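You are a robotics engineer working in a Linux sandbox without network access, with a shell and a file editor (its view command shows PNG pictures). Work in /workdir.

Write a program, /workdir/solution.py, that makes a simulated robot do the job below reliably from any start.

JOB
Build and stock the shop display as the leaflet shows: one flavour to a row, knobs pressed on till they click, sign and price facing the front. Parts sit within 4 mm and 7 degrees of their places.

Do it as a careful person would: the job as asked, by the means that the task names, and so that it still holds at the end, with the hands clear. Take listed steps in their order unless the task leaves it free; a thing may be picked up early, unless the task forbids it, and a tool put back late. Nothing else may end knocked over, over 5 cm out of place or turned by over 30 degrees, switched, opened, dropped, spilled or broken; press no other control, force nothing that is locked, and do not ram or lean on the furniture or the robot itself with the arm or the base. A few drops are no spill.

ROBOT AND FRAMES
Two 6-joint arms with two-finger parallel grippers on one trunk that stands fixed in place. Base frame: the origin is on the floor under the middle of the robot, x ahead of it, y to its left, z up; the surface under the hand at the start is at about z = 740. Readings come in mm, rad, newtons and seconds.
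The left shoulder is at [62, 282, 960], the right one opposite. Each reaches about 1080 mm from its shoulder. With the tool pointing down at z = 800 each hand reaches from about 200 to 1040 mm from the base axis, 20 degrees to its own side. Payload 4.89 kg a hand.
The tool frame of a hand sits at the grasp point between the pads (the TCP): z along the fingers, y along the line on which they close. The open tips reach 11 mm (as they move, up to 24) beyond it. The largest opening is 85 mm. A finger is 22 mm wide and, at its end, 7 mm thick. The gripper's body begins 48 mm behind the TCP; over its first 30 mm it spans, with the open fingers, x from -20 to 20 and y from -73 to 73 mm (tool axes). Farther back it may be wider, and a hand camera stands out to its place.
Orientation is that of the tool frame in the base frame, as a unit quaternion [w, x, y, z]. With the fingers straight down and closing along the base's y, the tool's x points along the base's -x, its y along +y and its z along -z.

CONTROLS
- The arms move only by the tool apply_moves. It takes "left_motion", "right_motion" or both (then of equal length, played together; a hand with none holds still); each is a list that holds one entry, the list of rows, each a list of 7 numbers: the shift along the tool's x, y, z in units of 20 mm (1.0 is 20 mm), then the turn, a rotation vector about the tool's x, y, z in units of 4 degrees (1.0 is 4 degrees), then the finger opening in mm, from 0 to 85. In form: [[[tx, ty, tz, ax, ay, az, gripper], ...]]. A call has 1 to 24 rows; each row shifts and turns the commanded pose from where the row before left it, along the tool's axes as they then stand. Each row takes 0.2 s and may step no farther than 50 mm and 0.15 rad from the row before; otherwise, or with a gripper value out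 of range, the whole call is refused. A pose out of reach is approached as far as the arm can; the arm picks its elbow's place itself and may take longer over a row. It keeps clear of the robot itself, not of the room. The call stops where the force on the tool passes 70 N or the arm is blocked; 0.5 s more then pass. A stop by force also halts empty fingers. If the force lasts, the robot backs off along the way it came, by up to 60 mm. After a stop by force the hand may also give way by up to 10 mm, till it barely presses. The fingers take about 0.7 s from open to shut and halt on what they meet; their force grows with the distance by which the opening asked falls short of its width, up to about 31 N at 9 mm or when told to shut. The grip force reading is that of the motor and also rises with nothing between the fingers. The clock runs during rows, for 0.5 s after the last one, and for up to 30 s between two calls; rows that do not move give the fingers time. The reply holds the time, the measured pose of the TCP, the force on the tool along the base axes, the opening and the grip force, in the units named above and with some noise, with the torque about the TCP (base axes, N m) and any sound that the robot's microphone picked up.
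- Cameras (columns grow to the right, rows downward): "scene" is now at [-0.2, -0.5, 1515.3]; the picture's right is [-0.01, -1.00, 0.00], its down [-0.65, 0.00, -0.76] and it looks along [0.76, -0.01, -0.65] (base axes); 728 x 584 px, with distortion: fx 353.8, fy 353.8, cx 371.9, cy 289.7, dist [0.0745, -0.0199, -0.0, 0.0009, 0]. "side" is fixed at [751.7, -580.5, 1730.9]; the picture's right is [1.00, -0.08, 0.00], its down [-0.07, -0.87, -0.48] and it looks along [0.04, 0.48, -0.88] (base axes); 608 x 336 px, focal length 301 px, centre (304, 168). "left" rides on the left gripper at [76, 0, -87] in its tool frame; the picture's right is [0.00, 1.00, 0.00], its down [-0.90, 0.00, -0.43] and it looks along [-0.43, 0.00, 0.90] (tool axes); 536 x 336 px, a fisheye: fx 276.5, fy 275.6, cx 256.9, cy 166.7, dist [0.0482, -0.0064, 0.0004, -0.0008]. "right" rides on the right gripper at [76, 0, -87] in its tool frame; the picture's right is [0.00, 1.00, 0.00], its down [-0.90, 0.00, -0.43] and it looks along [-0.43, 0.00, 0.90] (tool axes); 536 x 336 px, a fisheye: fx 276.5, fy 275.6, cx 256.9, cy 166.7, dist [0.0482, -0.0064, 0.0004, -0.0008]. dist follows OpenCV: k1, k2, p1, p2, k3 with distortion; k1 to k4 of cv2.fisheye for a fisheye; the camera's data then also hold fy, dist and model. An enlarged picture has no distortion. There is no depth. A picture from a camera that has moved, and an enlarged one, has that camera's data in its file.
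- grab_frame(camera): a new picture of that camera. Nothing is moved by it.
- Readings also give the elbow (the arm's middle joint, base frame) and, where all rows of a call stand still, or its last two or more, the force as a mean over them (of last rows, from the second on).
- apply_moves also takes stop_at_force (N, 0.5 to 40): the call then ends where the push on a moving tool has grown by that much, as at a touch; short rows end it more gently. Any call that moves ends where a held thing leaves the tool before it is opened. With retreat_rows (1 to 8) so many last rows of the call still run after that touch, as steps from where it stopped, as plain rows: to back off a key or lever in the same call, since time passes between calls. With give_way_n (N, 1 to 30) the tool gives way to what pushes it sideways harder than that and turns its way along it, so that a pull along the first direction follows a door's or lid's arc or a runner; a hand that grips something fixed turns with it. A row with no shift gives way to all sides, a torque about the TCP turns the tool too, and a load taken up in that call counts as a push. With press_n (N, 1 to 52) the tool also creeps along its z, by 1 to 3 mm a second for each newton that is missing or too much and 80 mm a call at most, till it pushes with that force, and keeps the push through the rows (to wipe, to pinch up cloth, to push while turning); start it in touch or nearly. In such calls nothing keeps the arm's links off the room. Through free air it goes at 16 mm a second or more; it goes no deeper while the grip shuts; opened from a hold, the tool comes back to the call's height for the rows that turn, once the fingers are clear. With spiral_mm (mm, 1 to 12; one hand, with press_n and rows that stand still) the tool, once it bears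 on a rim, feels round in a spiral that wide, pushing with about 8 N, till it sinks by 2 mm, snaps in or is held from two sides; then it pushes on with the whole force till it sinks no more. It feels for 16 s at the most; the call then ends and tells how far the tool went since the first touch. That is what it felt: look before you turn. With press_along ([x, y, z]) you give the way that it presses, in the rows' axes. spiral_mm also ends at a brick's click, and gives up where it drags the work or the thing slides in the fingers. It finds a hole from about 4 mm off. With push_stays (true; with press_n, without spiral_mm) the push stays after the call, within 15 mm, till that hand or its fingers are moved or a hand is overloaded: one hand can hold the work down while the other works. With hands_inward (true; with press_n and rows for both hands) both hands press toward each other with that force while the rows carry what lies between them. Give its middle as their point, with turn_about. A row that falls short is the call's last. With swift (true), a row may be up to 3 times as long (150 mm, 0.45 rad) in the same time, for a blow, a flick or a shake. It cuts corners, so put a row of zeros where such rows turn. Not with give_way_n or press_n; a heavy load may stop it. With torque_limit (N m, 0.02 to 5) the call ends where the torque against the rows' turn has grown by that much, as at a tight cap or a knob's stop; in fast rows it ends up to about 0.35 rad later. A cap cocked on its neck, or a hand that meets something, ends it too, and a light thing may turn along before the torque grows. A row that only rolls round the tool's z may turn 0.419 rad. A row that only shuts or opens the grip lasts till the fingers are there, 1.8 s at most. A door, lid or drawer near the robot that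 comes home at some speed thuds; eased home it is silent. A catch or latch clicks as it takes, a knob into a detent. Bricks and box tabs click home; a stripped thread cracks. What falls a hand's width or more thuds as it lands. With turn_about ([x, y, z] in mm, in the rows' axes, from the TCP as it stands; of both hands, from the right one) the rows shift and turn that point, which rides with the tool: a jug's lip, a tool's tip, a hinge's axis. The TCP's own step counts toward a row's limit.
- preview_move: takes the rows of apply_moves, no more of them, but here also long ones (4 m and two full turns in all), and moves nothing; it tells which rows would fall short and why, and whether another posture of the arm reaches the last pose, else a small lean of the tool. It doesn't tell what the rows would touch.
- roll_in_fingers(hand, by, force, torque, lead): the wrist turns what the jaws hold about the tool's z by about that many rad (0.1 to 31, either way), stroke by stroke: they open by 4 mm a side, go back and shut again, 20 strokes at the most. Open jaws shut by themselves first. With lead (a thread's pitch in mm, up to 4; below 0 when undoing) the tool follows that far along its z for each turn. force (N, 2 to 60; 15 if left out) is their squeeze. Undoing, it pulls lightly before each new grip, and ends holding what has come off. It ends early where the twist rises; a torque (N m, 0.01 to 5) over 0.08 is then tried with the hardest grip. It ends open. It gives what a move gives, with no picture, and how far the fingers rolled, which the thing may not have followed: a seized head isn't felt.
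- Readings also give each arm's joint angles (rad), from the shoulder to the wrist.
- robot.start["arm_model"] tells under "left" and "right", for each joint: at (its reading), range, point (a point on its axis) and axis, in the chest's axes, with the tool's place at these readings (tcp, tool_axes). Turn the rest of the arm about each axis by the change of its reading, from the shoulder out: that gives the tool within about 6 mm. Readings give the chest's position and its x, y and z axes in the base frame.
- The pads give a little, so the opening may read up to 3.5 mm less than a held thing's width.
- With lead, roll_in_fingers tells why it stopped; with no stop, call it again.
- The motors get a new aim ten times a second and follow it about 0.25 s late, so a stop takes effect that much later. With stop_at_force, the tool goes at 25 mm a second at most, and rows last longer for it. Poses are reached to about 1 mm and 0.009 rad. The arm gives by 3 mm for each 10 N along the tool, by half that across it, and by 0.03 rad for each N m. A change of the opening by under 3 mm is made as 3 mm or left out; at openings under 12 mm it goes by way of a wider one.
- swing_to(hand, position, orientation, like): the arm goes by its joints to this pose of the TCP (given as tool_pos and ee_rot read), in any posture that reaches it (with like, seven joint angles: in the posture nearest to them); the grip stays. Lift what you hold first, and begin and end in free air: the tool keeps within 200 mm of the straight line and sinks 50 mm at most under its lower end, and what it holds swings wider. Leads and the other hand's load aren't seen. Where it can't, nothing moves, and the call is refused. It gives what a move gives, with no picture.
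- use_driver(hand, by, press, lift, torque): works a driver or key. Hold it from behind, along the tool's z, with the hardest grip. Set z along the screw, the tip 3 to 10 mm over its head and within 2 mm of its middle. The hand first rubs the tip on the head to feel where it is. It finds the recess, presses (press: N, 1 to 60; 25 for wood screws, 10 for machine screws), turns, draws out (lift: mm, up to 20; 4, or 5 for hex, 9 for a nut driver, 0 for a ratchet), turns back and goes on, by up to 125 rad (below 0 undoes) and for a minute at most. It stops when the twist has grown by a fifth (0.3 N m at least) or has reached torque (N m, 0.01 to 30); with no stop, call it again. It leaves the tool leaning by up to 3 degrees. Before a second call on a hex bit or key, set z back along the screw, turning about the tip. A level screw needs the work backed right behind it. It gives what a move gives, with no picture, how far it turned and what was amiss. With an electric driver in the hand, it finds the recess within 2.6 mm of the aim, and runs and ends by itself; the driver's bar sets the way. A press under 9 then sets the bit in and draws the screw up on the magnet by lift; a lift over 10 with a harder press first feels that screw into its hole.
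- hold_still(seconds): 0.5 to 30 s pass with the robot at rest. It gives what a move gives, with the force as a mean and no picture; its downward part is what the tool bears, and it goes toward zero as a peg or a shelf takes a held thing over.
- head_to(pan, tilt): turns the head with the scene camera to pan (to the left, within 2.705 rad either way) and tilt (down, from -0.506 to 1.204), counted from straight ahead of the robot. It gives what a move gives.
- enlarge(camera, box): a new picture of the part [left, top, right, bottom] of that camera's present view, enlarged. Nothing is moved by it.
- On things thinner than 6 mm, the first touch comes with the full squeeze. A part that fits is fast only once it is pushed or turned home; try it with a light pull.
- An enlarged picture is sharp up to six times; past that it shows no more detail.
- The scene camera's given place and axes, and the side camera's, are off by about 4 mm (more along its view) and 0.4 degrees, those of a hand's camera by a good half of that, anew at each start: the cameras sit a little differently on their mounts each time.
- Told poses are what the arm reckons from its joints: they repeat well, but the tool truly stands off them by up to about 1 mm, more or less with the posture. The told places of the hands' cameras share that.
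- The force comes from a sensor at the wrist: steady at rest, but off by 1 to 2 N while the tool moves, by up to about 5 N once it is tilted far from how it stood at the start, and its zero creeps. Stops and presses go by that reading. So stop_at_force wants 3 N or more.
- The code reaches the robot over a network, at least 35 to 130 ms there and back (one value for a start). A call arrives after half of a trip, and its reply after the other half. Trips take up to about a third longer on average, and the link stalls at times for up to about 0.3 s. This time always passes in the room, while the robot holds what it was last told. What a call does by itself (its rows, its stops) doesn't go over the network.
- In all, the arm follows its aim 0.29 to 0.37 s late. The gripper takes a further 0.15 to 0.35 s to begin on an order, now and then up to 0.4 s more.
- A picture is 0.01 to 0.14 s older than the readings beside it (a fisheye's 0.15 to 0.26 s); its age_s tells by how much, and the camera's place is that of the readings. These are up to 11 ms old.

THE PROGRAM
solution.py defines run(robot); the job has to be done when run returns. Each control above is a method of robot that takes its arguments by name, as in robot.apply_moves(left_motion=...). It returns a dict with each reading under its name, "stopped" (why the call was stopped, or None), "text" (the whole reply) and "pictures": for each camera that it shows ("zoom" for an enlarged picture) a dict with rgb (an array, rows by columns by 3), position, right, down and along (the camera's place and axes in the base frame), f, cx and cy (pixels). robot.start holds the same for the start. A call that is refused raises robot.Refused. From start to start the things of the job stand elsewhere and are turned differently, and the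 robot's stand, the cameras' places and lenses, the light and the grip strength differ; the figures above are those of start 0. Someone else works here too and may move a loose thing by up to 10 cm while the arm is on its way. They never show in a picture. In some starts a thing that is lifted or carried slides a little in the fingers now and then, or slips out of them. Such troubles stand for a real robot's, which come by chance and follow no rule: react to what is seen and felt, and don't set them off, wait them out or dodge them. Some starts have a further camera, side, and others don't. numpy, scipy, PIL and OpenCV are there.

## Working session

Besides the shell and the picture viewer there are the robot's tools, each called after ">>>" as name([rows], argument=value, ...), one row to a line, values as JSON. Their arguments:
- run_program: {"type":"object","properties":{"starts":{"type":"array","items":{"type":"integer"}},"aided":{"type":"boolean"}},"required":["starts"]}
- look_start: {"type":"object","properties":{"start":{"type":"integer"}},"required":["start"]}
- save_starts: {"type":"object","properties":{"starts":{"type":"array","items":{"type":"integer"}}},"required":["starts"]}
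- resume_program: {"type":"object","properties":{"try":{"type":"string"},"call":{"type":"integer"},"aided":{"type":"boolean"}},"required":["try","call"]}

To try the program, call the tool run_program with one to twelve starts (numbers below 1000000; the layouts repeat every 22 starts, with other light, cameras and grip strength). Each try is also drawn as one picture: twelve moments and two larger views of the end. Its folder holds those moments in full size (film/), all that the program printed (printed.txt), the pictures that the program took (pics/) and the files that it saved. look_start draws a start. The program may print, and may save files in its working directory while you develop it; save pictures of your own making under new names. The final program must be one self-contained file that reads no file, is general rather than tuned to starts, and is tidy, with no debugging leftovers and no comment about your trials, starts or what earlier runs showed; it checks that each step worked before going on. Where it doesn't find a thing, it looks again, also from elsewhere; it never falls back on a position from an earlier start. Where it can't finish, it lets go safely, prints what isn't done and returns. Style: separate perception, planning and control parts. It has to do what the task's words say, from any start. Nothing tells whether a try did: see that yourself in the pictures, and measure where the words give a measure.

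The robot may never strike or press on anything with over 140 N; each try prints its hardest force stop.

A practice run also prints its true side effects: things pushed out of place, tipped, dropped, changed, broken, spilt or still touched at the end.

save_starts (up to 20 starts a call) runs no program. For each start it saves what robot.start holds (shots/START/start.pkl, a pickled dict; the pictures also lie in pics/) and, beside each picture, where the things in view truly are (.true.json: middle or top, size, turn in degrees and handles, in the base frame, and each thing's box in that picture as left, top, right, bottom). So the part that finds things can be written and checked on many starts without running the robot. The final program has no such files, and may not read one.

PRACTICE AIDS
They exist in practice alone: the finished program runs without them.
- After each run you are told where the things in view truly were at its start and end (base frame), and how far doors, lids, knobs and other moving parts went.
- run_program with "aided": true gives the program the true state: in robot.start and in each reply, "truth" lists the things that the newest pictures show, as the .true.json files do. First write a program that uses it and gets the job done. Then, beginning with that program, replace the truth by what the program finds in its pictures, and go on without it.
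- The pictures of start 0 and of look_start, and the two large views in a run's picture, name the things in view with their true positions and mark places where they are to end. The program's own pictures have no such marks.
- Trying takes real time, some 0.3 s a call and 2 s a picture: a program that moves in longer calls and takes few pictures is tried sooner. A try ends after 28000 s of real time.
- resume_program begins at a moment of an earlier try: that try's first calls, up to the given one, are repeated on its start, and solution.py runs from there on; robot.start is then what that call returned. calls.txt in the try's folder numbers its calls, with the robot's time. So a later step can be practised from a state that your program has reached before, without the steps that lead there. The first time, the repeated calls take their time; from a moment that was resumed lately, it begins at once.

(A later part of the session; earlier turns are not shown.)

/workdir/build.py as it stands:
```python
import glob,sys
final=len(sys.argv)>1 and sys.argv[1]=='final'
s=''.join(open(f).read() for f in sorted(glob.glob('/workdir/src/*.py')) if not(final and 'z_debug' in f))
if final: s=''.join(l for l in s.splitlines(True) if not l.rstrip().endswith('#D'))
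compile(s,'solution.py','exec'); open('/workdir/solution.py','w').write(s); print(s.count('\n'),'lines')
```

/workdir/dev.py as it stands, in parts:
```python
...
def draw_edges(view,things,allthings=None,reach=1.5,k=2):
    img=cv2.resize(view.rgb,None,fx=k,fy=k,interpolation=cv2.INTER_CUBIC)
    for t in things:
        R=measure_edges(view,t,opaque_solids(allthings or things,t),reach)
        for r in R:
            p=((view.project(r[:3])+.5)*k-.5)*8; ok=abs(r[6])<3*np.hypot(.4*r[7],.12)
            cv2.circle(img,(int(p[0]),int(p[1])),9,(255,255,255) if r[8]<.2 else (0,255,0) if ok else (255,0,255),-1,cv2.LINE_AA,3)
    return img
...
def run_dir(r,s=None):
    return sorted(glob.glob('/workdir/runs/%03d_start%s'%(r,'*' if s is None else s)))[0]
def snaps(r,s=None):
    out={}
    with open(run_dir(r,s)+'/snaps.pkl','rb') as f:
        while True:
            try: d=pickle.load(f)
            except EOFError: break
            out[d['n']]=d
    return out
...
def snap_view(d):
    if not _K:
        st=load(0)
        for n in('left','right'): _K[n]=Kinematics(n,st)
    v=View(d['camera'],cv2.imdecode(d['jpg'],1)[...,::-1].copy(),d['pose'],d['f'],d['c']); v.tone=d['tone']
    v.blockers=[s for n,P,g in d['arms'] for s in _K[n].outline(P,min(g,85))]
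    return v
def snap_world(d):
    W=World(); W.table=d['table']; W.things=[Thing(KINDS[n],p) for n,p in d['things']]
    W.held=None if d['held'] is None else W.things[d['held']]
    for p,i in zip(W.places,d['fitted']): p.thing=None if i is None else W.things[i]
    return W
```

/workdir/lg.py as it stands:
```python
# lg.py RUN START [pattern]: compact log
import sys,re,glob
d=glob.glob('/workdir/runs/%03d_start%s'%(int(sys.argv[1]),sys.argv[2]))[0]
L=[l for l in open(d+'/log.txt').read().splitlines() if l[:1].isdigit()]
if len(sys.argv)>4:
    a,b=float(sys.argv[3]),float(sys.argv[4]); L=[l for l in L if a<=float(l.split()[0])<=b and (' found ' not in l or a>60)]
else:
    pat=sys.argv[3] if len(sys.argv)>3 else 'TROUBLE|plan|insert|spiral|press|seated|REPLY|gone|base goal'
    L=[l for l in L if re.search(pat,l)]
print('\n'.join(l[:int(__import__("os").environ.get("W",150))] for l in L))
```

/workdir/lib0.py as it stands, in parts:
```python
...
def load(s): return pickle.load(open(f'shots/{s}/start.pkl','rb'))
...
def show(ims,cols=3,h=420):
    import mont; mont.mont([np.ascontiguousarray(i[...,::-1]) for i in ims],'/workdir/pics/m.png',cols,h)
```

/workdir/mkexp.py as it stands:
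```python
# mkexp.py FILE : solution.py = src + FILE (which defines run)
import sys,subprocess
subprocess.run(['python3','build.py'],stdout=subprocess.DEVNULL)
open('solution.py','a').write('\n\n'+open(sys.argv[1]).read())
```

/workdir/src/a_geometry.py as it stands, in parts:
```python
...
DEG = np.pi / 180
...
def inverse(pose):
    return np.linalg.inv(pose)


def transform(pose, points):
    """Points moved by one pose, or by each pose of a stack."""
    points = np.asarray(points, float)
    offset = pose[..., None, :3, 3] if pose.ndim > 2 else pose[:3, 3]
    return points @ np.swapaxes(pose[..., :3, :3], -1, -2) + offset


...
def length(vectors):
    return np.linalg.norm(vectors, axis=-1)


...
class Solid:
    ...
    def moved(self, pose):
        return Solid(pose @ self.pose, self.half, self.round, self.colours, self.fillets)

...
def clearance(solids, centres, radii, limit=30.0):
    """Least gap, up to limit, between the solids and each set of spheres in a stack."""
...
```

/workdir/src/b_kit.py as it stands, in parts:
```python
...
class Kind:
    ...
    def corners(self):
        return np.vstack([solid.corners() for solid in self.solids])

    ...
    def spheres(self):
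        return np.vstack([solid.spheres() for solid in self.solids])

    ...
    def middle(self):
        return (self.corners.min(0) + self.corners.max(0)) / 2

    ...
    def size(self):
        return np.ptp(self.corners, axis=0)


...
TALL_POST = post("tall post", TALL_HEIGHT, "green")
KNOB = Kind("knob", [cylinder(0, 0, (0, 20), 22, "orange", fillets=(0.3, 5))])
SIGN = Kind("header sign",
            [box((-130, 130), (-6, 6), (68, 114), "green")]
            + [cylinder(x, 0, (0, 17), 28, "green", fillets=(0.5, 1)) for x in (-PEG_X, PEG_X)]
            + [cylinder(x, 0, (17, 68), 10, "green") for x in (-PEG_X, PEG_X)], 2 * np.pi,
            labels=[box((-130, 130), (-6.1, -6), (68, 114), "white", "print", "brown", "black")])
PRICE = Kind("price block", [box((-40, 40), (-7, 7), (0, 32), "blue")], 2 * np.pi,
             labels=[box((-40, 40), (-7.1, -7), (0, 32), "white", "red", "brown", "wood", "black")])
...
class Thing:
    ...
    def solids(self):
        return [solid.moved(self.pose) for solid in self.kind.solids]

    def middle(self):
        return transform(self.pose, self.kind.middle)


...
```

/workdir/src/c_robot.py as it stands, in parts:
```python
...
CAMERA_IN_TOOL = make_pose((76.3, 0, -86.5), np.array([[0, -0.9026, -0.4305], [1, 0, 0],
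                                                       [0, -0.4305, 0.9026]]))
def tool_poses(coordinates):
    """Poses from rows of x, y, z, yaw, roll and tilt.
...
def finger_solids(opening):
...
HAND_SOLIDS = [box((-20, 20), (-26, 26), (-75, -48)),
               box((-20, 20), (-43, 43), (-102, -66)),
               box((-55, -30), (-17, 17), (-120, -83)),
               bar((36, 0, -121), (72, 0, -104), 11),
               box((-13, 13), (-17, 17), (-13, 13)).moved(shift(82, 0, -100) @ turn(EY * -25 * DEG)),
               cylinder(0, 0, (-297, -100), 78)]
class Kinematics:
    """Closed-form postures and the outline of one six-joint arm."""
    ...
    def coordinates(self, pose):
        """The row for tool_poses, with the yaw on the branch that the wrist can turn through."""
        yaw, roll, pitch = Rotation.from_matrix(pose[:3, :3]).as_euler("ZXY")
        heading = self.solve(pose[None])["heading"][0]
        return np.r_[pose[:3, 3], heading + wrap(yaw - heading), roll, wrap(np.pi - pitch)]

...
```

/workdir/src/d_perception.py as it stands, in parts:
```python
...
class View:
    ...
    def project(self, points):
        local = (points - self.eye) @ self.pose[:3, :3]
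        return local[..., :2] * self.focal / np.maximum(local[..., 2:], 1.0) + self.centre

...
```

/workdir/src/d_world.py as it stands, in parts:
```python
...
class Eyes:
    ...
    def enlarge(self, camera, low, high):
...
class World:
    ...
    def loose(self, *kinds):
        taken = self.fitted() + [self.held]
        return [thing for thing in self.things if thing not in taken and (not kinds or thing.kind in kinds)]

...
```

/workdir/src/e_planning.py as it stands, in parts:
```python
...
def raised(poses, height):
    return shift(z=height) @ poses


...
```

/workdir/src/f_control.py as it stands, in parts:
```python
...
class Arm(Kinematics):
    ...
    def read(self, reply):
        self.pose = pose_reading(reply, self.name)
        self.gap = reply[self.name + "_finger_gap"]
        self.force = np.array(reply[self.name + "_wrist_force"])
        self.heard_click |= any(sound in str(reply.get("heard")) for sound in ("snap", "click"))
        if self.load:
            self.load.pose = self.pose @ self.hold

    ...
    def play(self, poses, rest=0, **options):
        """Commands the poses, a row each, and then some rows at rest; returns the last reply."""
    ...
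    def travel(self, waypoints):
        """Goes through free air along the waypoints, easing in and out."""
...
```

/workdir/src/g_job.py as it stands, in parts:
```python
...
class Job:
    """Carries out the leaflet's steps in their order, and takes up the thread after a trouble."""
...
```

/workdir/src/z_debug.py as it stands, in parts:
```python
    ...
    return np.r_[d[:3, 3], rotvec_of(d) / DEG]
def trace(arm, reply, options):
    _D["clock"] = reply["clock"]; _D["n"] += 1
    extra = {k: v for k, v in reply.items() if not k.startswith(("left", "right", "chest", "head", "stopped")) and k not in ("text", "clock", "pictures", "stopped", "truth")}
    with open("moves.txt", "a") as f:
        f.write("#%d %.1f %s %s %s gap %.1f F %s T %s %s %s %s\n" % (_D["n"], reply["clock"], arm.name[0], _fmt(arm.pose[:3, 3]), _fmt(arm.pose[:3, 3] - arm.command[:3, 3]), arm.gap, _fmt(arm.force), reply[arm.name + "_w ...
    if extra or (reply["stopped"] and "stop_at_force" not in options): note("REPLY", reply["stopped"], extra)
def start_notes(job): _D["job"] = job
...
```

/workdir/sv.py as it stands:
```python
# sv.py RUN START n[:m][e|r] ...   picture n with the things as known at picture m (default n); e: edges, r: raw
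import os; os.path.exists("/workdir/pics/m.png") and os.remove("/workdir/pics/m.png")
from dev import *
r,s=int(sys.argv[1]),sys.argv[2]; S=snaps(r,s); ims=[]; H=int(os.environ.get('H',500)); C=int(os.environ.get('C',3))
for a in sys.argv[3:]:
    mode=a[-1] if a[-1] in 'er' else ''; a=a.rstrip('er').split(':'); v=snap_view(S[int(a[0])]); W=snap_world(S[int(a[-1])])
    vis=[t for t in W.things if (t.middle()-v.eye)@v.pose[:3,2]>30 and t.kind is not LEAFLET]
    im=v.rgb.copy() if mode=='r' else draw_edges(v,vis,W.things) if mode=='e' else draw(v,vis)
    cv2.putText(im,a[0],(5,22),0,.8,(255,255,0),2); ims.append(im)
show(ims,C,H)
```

```bash
cd /workdir
python3 - <<'E'
p='src/z_debug.py'; s=open(p).read()
s=s.replace('''def trace(arm, reply, options):
''','''import time as _time
_T0 = _time.time()
def trace(arm, reply, options):
    if reply["clock"] > 2200 or _time.time() - _T0 > 2400: raise SystemExit("watchdog")
''')
open(p,'w').write(s)
E
du -sh runs/015_start1; rm -rf runs/015_start1/pics; df -h /workdir | tail -1; python3 lg.py 15 0 185 256 | grep -v settle
```

```text
869M	runs/015_start1
/dev/vda        252G  2.3G   79G   3% /
188 gripped tall post 23.80 [0.4 -0.3 0.3]
194 pic 91 right
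194 display [0.5 -0.6 0.0] 1.00 118
194   fit tall post 0.96 73 [0.1 -0.2 0.0 -0.0 0.4 0.0]
200 pic 96 right
200 display [-0.1 -0.1 -0.0] 1.00 85
200   fit tall post 0.86 76 [-0.1 -0.1 -0.1 -0.1 0.4 0.0]
200   fit tall post 0.86 76 [0.5 -0.1 -0.7 -0.1 0.8 -0.0]
208 insert left tall post False -0.26 [1.1 0.3 5.5]
212 pic 103 right
212 display [0.4 0.4 -0.0] 0.99 94
212   fit tall post 0.83 136 [0.2 0.2 -0.0 -0.0 -0.1 0.0]
212   fit tall post 0.91 118 [-0.6 1.6 -3.1 -0.6 -0.5 0.0]
212   fit tall post 0.85 136 [0.3 0.1 0.0 -0.1 -0.2 0.0]
212 seated left tall post 3.76 0.75 [-0.6 1.6 -3.1]
212 TROUBLE the left tall post doesn't sit right
212 plan left tall post True left 1.11 [-12.5 0.0 0.0]
227 pic 108 left
232 pic 111 left
236 gripped tall post 23.80 [-0.5 -0.0 0.2]
240 pic 116 left
240 display [-0.4 -0.3 -0.0] 1.00 171
240   fit tall post 0.71 97 [-0.6 -0.9 0.5 0.4 0.5 -0.0]
240   fit tall post 0.71 97 [-0.8 -0.9 0.9 0.4 0.6 -0.0]
240   fit tall post 0.53 105 [-1.3 -0.8 -3.1 0.4 -3.3 -0.0]
240   fit tall post 0.71 97 [-0.8 -0.9 0.9 0.4 0.7 -0.0]
240   fit tall post 0.70 97 [-1.0 -0.9 1.1 0.5 0.6 -0.1]
246 pic 121 left
246 display [-0.0 -0.2 -0.0] 1.00 99
246   fit tall post 0.71 97 [-0.5 -1.0 0.5 0.3 0.6 -0.0]
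246   fit tall post 0.75 97 [-0.6 -1.0 0.6 0.3 0.8 0.0]
246   fit tall post 0.57 106 [-1.1 -0.9 -3.6 0.5 -3.4 0.0]
246   fit tall post 0.72 97 [-0.7 -1.0 0.8 0.3 0.7 0.0]
246   fit tall post 0.72 97 [-0.8 -1.0 0.9 0.3 0.7 -0.0]
250 insert left tall post False -2.05 [3.1 -0.4 1.8]
254 pic 125 left
254 display [0.2 0.2 -0.0] 1.00 149
254   fit tall post 0.79 136 [0.1 -0.2 -0.2 -0.1 0.0 0.0]
254   fit tall post 0.89 118 [0.4 2.4 -4.5 -0.1 0.1 -0.0]
254   fit tall post 0.86 118 [0.4 2.2 -3.9 0.1 0.0 -0.0]
254 seated left tall post 5.16 0.16 [0.4 2.4 -4.5]
254 TROUBLE the left tall post doesn't sit right
```

```bash
cd /workdir; python3 lg.py 15 0 254 302 | grep -v settle | head -24; echo; python3 lg.py 15 2 1150 1190 | grep -v settle;  python3 lg.py 15 1 150 170; python3 lg.py 15 1 435 520 | grep -v "pic\|  fit" | head -30; python3 lg.py 15 3 165 178
```

```text
254 pic 125 left
254 display [0.2 0.2 -0.0] 1.00 149
254   fit tall post 0.79 136 [0.1 -0.2 -0.2 -0.1 0.0 0.0]
254   fit tall post 0.89 118 [0.4 2.4 -4.5 -0.1 0.1 -0.0]
254   fit tall post 0.86 118 [0.4 2.2 -3.9 0.1 0.0 -0.0]
254 seated left tall post 5.16 0.16 [0.4 2.4 -4.5]
254 TROUBLE the left tall post doesn't sit right
261 pic 128 scene
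261 pic 129 scene
261 pic 130 scene
261 plan left tall post True left 1.11 [-12.5 0.0 0.0]
270 pic 133 left
274 pic 135 left
279 gripped tall post 23.80 [-0.0 -0.6 0.4]
282 pic 141 left
282 display [-0.1 -0.3 0.0] 1.00 173
282   fit tall post 0.65 97 [-0.8 -1.2 0.5 -0.1 1.2 0.0]
282   fit tall post 0.66 98 [-0.4 -1.0 -0.7 0.2 2.5 -0.0]
282   fit tall post 0.56 107 [0.1 -1.0 -5.0 0.3 -0.1 -0.0]
282   fit tall post 0.67 98 [-1.1 -1.0 0.6 0.2 1.9 -0.0]
282   fit tall post 0.68 99 [-1.9 -1.2 1.9 0.0 1.4 -0.0]
282   fit tall post 0.75 95 [2.0 -1.3 0.7 -0.2 -3.9 0.0]
282   fit tall post 0.69 99 [-2.0 -1.2 1.9 0.1 1.5 -0.1]
288 pic 145 left

1153 pic 641 right
1156 gripped price block 14.00 [-0.3 -0.7 -0.0]
1166 pic 647 right
1166 display [-1.8 -0.4 -0.0] 0.88 840
1166   fit price block 0.95 57 [1.3 -0.2 0.5 0.0 0.2 0.1]
1174 pic 653 right
1174 display [0.3 -0.2 0.0] 0.85 397
1174   fit price block 0.77 57 [0.9 -0.3 0.3 -0.1 -0.4 0.2]
1174   fit price block 0.83 72 [0.4 -0.3 3.6 -0.2 1.7 0.1]
1174   fit price block 0.72 64 [-0.1 -0.4 -3.8 -0.0 -4.7 0.4]
1174   fit price block 0.83 72 [0.2 -0.3 3.9 -0.2 1.7 0.1]
1176 pic 655 right
1176 display [-0.2 -0.1 0.0] 0.89 377
1176   fit price block 0.76 72 [-0.3 0.2 -0.2 -0.1 0.2 -0.2]
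1176   fit price block 0.77 74 [0.2 0.2 -1.0 -0.2 0.4 -0.2]
1176   fit price block 0.82 74 [0.3 0.2 -1.1 -0.1 0.4 -0.1]
1176   fit price block 0.80 74 [-0.1 0.2 -0.6 -0.2 0.3 -0.2]
1181 insert price block True 4.13 [-0.5 0.8 -0.2]
1182 pic 660 right
1182 display [0.1 -0.2 0.0] 0.90 365
1182   fit price block 0.53 73 [-0.6 -0.3 -0.3 -0.0 -0.1 0.5]
1182   fit price block 0.59 59 [0.3 -0.1 -0.4 0.0 -2.5 0.2]
1182   fit price block 0.62 63 [0.5 -0.3 -2.0 0.0 -0.7 0.5]
1182   fit price block 0.57 69 [0.1 -0.0 0.1 0.0 -2.9 0.1]
1182   fit price block 0.58 50 [1.1 0.1 -1.2 -0.1 -3.6 -0.1]
1182   fit price block 0.57 49 [1.9 0.3 -1.6 0.0 -5.4 -0.4]
1182   fit price block 0.56 52 [0.6 -0.1 -1.0 -0.0 -2.5 0.2]
1188 insert price block True 3.73 [-0.7 1.2 0.7]
1190 pic 666 right
1190 display [0.1 -0.0 0.0] 0.88 362
1190   fit price block 0.53 74 [-1.0 -0.4 -0.4 0.0 -0.2 0.7]
1190   fit price block 0.55 65 [0.3 0.3 -1.2 -0.0 -2.6 -0.3]
1190   fit price block 0.52 64 [0.6 0.3 -2.0 0.0 -1.8 -0.2]
1190   fit price block 0.58 66 [0.0 0.3 -0.5 -0.1 -3.0 -0.3]
1190   fit price block 0.58 50 [1.2 0.2 -1.7 -0.0 -5.0 -0.2]
1190   fit price block 0.56 48 [1.5 0.2 -1.9 0.0 -5.6 -0.2]
1190   fit price block 0.52 52 [0.9 0.1 -1.4 -0.2 -4.0 -0.1]
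150 pic 66 right
153 settle 1 [0.4 -0.8 0.4]
154 gripped tall post 23.20 [1.0 0.4 0.3]
156 REPLY stopped in row 8 (right hand): the held thing left the tool; the commanded pose is now the measured one {}
156 TROUBLE the tall post slipped in the fingers
164 pic 74 scene
164 pic 75 scene
164 pic 76 scene
164 gone knob [909.6 -401.9] -0.21 1.00
164 found tall post [840.2 -366.8 740.0] 1.00 0.86 1.00 0.96
164 found tall post [830.0 -362.6 751.6] 0.00 0.88 1.00 0.75
164 found tall post [814.0 -356.0 823.0] -1.00 0.47 1.00 0.77
164 found knob [910.5 -401.2 740.0] 1.00 0.38 0.40 0.60
164 found knob [913.5 -391.5 750.6] -0.00 0.65 0.76 0.57
164 found knob [906.8 -398.6 760.0] -1.00 0.34 0.40 0.55
164 plan left tall post True right 1.25 [19.6 0.0 8.0]
435 REPLY None {'heard': 'snap'}
435 press True -3.99 [-3.7 -0.7 32.5]
440 display [-0.2 -0.4 -0.0] 0.92 481
440 seated left knob 0.61 0.09 [0.1 0.6 0.1]
440 plan right knob False right 2.13 [-90.4 0.0 8.0]
446 gone header sign [957.0 -444.7] 0.01 0.67
446 TROUBLE the header sign is not where it was
453 plan right knob False right 1.11 [-20.4 0.0 0.0]
461 settle 0 [-0.4 -0.1 -0.3]
467 settle 1 [-0.3 -0.0 -0.3]
470 gripped red tub 51.60 [-0.3 0.1 -0.3]
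475 settle 0 [-0.4 -0.2 0.1]
485 plan right knob False right 1.10 [-20.4 0.0 0.0]
488 settle 0 [0.7 0.0 0.1]
494 settle 1 [-0.1 0.5 0.1]
496 gripped red tub 51.30 [-0.1 -0.3 0.1]
501 settle 0 [0.7 -0.0 -0.3]
511 plan right knob False right 1.10 [-20.4 0.0 0.0]
515 settle 0 [0.1 0.1 0.4]
520 settle 1 [0.5 -0.6 0.1]
166 pic 73 right
166 base goal [745.0 -126.1] -82.00
170 pic 75 right
170 settle 0 [-0.2 0.6 -0.7]
174 pic 77 right
174 gone knob [642.0 -132.1] 0.22 1.00
177 pic 79 right
177 found knob [642.0 -132.1 740.0] 1.00 0.95 1.00 0.63
177 TROUBLE the knob has moved
177 base goal [745.0 -126.1] -82.00
```

```bash
cd /workdir; cat > /tmp/t.py <<'E'
from dev import *
import dev
def snaps_upto(r,s,last):
    out={}
    with open(run_dir(r,s)+'/snaps.pkl','rb') as f:
        while True:
            try: d=pickle.load(f)
            except EOFError: break
            if d['n']>last: break
            out[d['n']]=d
    return out
def crop(S,n,kind,m=None,k=3,half=None):
    v=snap_view(S[n]); W=snap_world(S[m or n]); t=min((t for t in W.things if t.kind is kind),key=lambda t:length(t.middle()-v.eye))
    e=draw_edges(v,[t],W.things,1.5,k); p=(v.project(t.middle())*k).astype(int); r=int(k*(half or .75*kind.size.max())*v.focal/length(t.middle()-v.eye))
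    return np.clip(e[max(p[1]-r,0):p[1]+r,max(p[0]-r,0):p[0]+r]*1.5,0,255).astype(np.uint8)
S0=snaps(15,0); S2=snaps(15,2); S3=snaps(15,3); S1=snaps_upto(15,1,400)
show([crop(S0,103,TALL_POST),crop(S0,141,TALL_POST),crop(S2,653,PRICE),crop(S3,77,KNOB,half=30),snap_view(S1[75]).rgb,snap_view(S1[74]).rgb],3,480)
E
python3 /tmp/t.py; sed -n '/^def snaps_upto/,/^S0/p' /tmp/t.py | head -n -1 >> dev.py
```

```text
(no output)
```

View /workdir/pics/m.png

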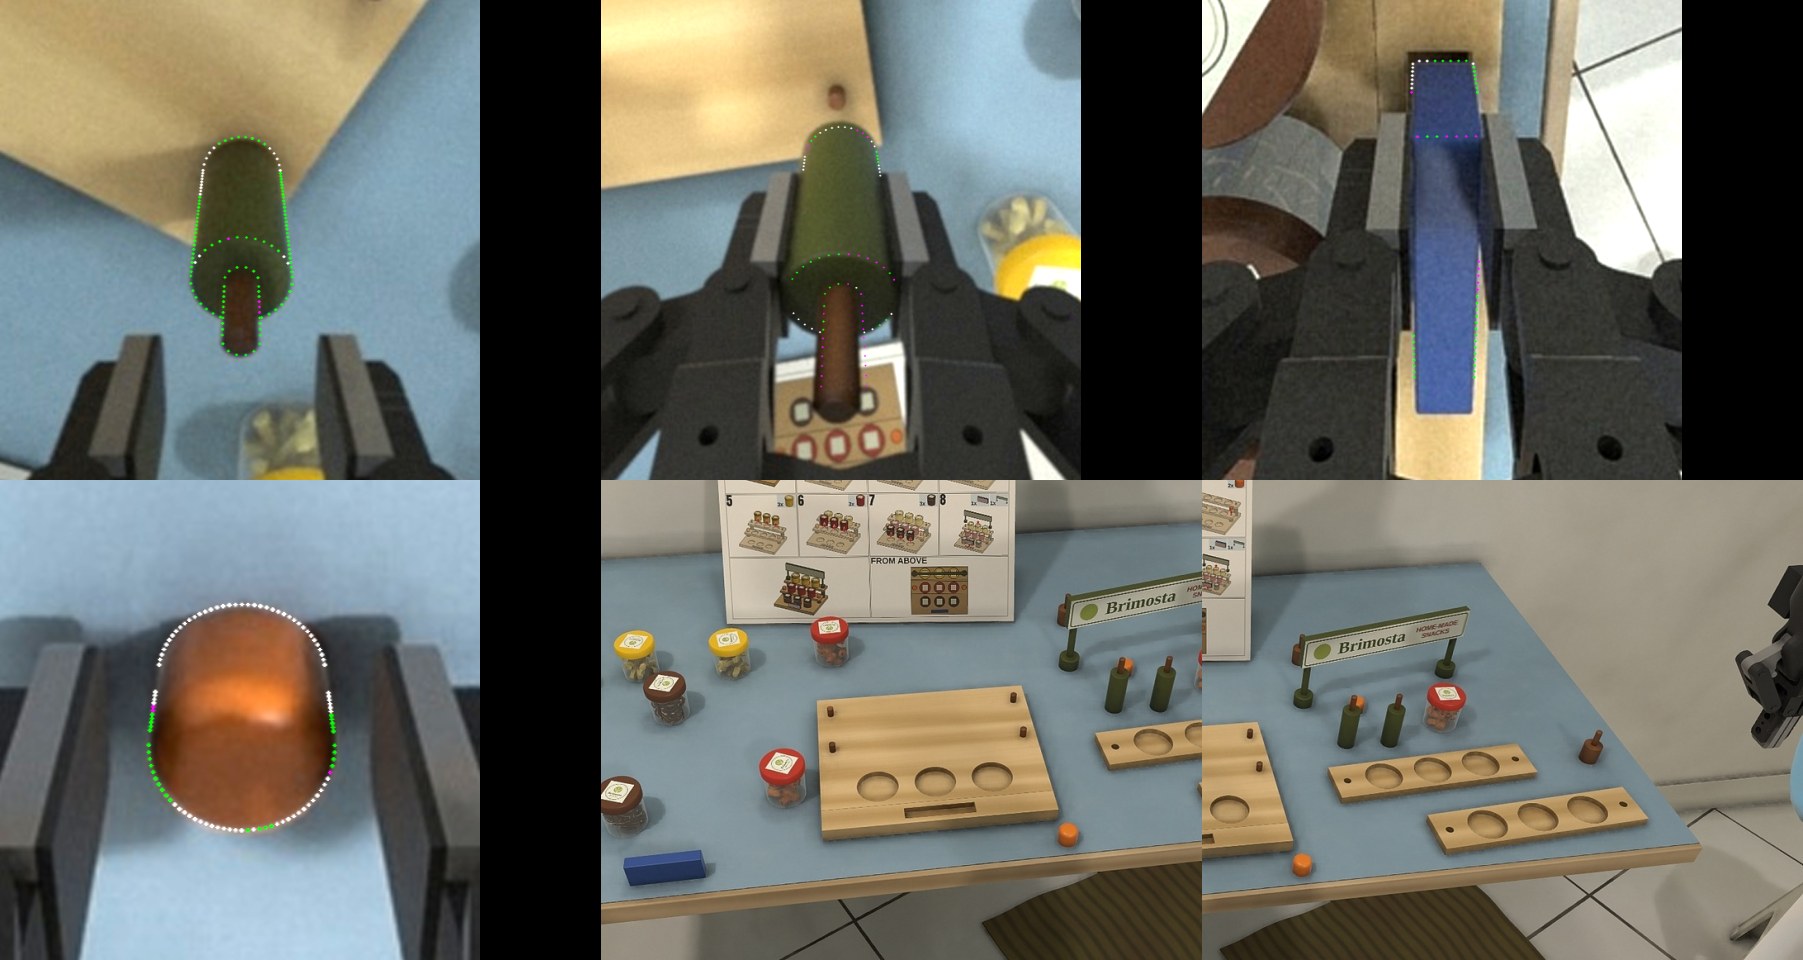

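```bash
cd /workdir; python3 lg.py 15 1 164 446 | grep "plan\|pic" | awk '{printf "%s; ", $0}' | cut -c1-1500; sed -i 's/S=snaps(r,s);/S=snaps_upto(r,s,3000);/' sv.py; grep -n "stopped" runs/015_start1/moves.txt | grep -v "changed by as" | head -3 | cut -c1-200
```

```text
164 pic 74 scene; 164 pic 75 scene; 164 pic 76 scene; 164 plan left tall post True right 1.25 [19.6 0.0 8.0]; 172 pic 78 right; 178 pic 81 right; 187 pic 86 right; 191 pic 89 right; 200 pic 93 right; 200 plan right tall post True right 1.10 [-0.4 -0.0 -0.0]; 205 pic 95 right; 209 pic 97 right; 219 pic 103 right; 226 pic 108 right; 236 pic 114 right; 236 plan left short post True right 4.15 [19.6 -0.0 23.9]; 242 pic 116 right; 247 pic 119 right; 256 pic 124 right; 261 pic 127 right; 269 pic 131 right; 269 plan right short post True right 2.16 [-0.4 0.0 0.0]; 276 pic 133 right; 281 pic 136 right; 290 pic 141 right; 295 pic 144 right; 306 pic 151 right; 306 plan middle shelf True right 1.61 [89.5 0.0 -0.0]; 311 pic 153 right; 316 pic 156 right; 329 pic 162 right; 329 pic 163 scene; 339 pic 171 right; 339 pic 172 scene; 354 pic 181 right; 354 pic 182 scene; 354 plan top shelf True right 1.54 [89.5 0.0 -0.0]; 362 pic 185 right; 367 pic 188 right; 382 pic 195 right; 382 pic 196 scene; 390 pic 202 right; 390 pic 203 scene; 404 pic 212 right; 404 pic 213 scene; 404 plan left knob True right 2.41 [19.6 -0.0 0.0]; 410 pic 215 right; 414 pic 217 right; 423 pic 222 right; 428 pic 225 right; 440 pic 231 right; 440 plan right knob False right 2.13 [-90.4 0.0 8.0]; 446 pic 233 scene; 446 pic 234 right; 
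48:#70 156.4 r [839.4 -367.3 854.7] [-0.1 -0.5 0.5] gap 0.0 F [0.2 0.5 -0.4] T [-0.08, 0.02, -0.03]  stopped in row 8 (right hand): the held thing left the tool; the commanded  
932:#1273 2204.7 r [839.3 -513.7 855.9] [-0.2 0.6 -0.2] gap 35.1 F [0.2 -0.3 0.4] T [0.06, 0.01, -0.03]  stopped in row 7 (right hand): the held thing left the tool; the commanded  
1619:#2205 3821.2 r [839.7 -499.0 856.3] [0.6 0.6 -0.0] gap 40.0 F [0.8 0.5 -0.5] T [-0.06, 0.1, -0.02]  stopped in row 8 (right hand): the held thing left the tool; the commanded  
```

```bash
cd /workdir; H=420 python3 sv.py 15 1 95 116 119 153 185 234; grep -n "^#11[5-9] \|^#12[0-3] " runs/015_start1/moves.txt | cut -c1-150
```

```text
80:#115 241.6 r [1031.4 -345.4 839.7] [0.4 -0.5 1.0] gap 35.9 F [-0.8 0.1 0.3] T [-0.04, -0.05, 0.01]   
81:#117 243.0 r [1030.5 -345.6 838.6] [0.5 -0.3 1.0] gap 35.9 F [-1.0 0.1 0.4] T [-0.02, -0.08, 0.02]   
82:#118 246.7 r [1030.7 -345.7 775.7] [0.7 -0.4 1.1] gap 35.9 F [-0.4 1.0 0.0] T [-0.15, 0.0, -0.05] {'stop_at_force': 7.0}  
83:#120 248.1 r [1030.7 -345.8 773.7] [0.2 -0.3 1.1] gap 35.9 F [-1.2 0.6 0.8] T [-0.07, -0.07, 0.0]   
84:#121 249.8 r [1030.4 -345.9 773.2] [-0.1 -0.4 0.6] gap 24.0 F [-1.5 0.7 0.2] T [-0.11, -0.15, -0.01]   
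85:#122 252.2 r [1030.8 -345.1 838.6] [0.3 0.4 1.0] gap 24.0 F [-0.6 -0.1 -0.4] T [-0.02, -0.05, 0.0]   
86:#123 256.4 r [777.7 3.6 859.1] [0.8 1.2 0.5] gap 24.0 F [-0.9 1.3 0.0] T [-0.16, -0.08, -0.11]   
```

View /workdir/pics/m.png

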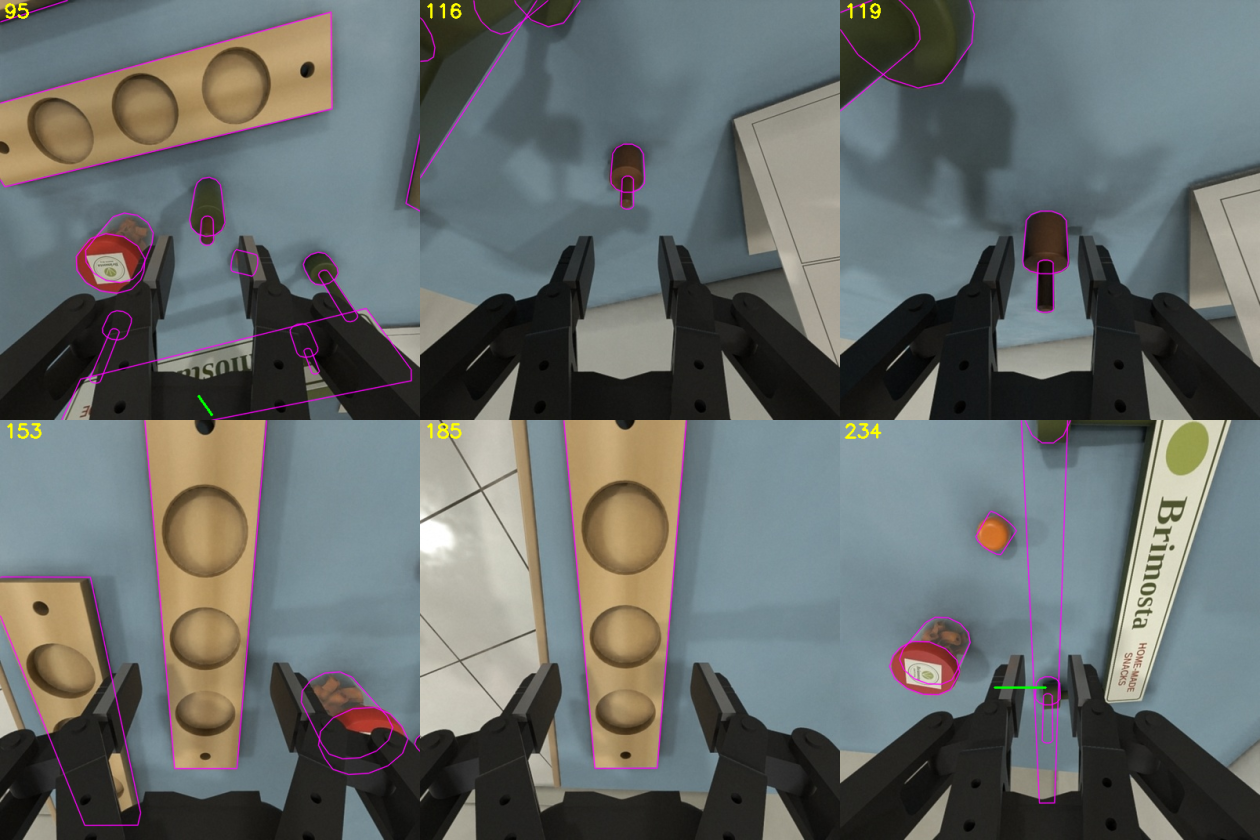

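```bash
cd /workdir; cat > /tmp/t.py <<'E'
from dev import *
S=snaps_upto(15,1,200)
for n in (116,119):
    W=snap_world(S[n]); sg=W.loose(SIGN)[0]; P=S[n]['arms'][1][1]
    print(n,P[:3,3].round(), Kinematics('right',load(0)).coordinates(P)[3:]/DEG)
    for h in ((0,) if n==116 else (0,10,20,30,40,50)):
      print(h,[round(float(clearance(sg.solids(),transform(raised(P,h)[None],s.spheres()[:,:3]),s.spheres()[:,3],60)[0]),1) for s in HAND_SOLIDS+finger_solids(36)[:5]])
    print(transform(inverse(P),transform(sg.pose,[[-130,0,114],[130,0,114],[-100,0,114],[100,0,114]])).round())
E
python3 /tmp/t.py; ls runs/015_start1/film; ls pics | head -40
```

```text
116 [1031. -345.  840.] [-30.00942041  -0.1575543   23.9417449 ]
0 [45.0, 44.0, 60.0, 52.0, 29.0, 60.0, 56.0, 53.0, 48.0, 34.0, 34.0]
[[  85.  -25.  -54.]
 [ -70. -222.   16.]
 [  67.  -47.  -45.]
 [ -52. -199.    8.]]
119 [1031. -346.  776.] [-30.00942041  -0.1575543   23.9417449 ]
0 [31.0, 13.0, 60.0, 15.0, 4.0, 17.0, 60.0, 56.0, 35.0, 33.0, 9.0]
10 [30.0, 20.0, 60.0, 16.0, 4.0, 20.0, 57.0, 54.0, 35.0, 32.0, 9.0]
20 [31.0, 22.0, 60.0, 19.0, 4.0, 27.0, 56.0, 53.0, 36.0, 32.0, 9.0]
30 [33.0, 22.0, 60.0, 24.0, 11.0, 35.0, 56.0, 53.0, 39.0, 32.0, 13.0]
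40 [38.0, 26.0, 60.0, 31.0, 15.0, 43.0, 56.0, 53.0, 42.0, 32.0, 21.0]
50 [39.0, 32.0, 60.0, 39.0, 19.0, 52.0, 56.0, 53.0, 44.0, 32.0, 26.0]
[[  59.  -24. -112.]
 [ -96. -221.  -42.]
 [  41.  -47. -104.]
 [ -78. -198.  -50.]]
00_0s.png
01_205s.png
02_772s.png
03_1452s.png
04_2708s.png
05_3690s.png
06_5029s.png
07_6852s.png
08_9329s.png
09_10884s.png
10_12696s.png
11_14708s.png
m.png
m0.png
m12.png
m18.png
m6.png
```

```bash
cd /workdir; cat > exp/hand.py <<'E'
def run(robot):
    job=Job(robot); start_notes(job); L,R=job.arms
    t=tool_poses([0,0,0,-90*DEG,0,65*DEG]); t[:3,3]=np.array([600,160,1060])-(t@CAMERA_IN_TOOL)[:3,3]
    R.opening=36
    R.travel([R.coordinates(R.command),np.array([600,-200,990,0,0,0])])
    L.travel([L.coordinates(L.command),L.coordinates(t)])
    for yaw in (0,45,90,135,-45,-90):
        R.travel([R.coordinates(R.command),np.array([600,-200,990,yaw*DEG,0,0])]); R.play([],rest=2)
        job.scout.eyes.enlarge('left',(257-115,167-125),(257+115,167+85))
E
python3 mkexp.py exp/hand.py; grep -n "def start_notes\|_D\[\"job\"\].world" src/z_debug.py | head -3
```

```text
24:def start_notes(job): _D["job"] = job
26:    _D["n"] += 1; w = _D["job"].world
```

>>> run_program(starts=[3])

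```text
start 3: the program ran to its end; ended at 38 s after 22 calls; force stops 0; side effects: none; picture: runs/016_start3/film.png
truly, at the start (base frame, mm): display base middle [865.0, -125.0, 756.0], turned 1.0 degrees; short post middle [913.0, -344.0, 764.0], turned -27.0 degrees; short post middle [815.0, -667.0, 764.0], turned -49.0 degrees; display shelf middle [670.0, -530.0, 746.0], turned -97.0 degrees; tall post middle [852.0, -392.0, 781.0], turned 100.0 degrees; tall post middle [914.0, -535.0, 781.0], turned 58.0 degrees; display shelf middle [775.0, -455.0, 746.0], turned -91.0 degrees; header sign middle [985.0, -492.0, 797.0], turned -95.0 degrees; price block middle [663.0, -81.0, 756.0], turned -160.0 degrees; spiral cracker tub middle [735.0, 155.0, 766.0], turned 15.0 degrees; spiral cracker tub middle [920.0, 171.0, 766.0], turned -92.0 degrees; spiral cracker tub middle [746.0, 266.0, 766.0], turned 102.0 degrees; macaroni tub middle [975.0, 353.0, 766.0], turned -16.0 degrees; macaroni tub middle [1020.0, 230.0, 766.0], turned 24.0 degrees; macaroni tub middle [755.0, 52.0, 766.0], turned -39.0 degrees; cheese stick tub middle [930.0, 59.0, 766.0], turned -59.0 degrees
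truly, at the end (base frame, mm): display base middle [865.0, -125.0, 756.0], turned 1.0 degrees; short post middle [913.0, -344.0, 764.0], turned -27.0 degrees; short post middle [815.0, -667.0, 764.0], turned -49.0 degrees; display shelf middle [670.0, -530.0, 746.0], turned -97.0 degrees; tall post middle [852.0, -392.0, 781.0], turned 100.0 degrees; tall post middle [914.0, -535.0, 781.0], turned 58.0 degrees; display shelf middle [775.0, -455.0, 746.0], turned -91.0 degrees; header sign middle [985.0, -492.0, 797.0], turned -95.0 degrees; price block middle [663.0, -81.0, 756.0], turned -160.0 degrees; spiral cracker tub middle [735.0, 155.0, 766.0], turned 15.0 degrees; spiral cracker tub middle [920.0, 171.0, 766.0], turned -92.0 degrees; spiral cracker tub middle [746.0, 266.0, 766.0], turned 102.0 degrees; macaroni tub middle [975.0, 353.0, 766.0], turned -16.0 degrees; macaroni tub middle [1020.0, 230.0, 766.0], turned 24.0 degrees; macaroni tub middle [755.0, 52.0, 766.0], turned -39.0 degrees; cheese stick tub middle [930.0, 59.0, 766.0], turned -59.0 degrees
```

```bash
cd /workdir; cat > /tmp/t.py <<'E'
from dev import *
S=snaps(16,3); ims=[]
for n in S:
    v=snap_view(S[n]); im=np.clip(255*(v.rgb/255.)**.6,0,255).astype(np.uint8); _,P,g=S[n]['arms'][1]
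    for s in HAND_SOLIDS:
        h=cv2.convexHull((v.project(s.moved(P).corners())*8).astype(np.int32)); cv2.polylines(im,[h],True,(255,0,255),1,cv2.LINE_AA,3)
    ims.append(im)
show(ims,3,536)
E
python3 /tmp/t.py
```

```text
(no output)
```

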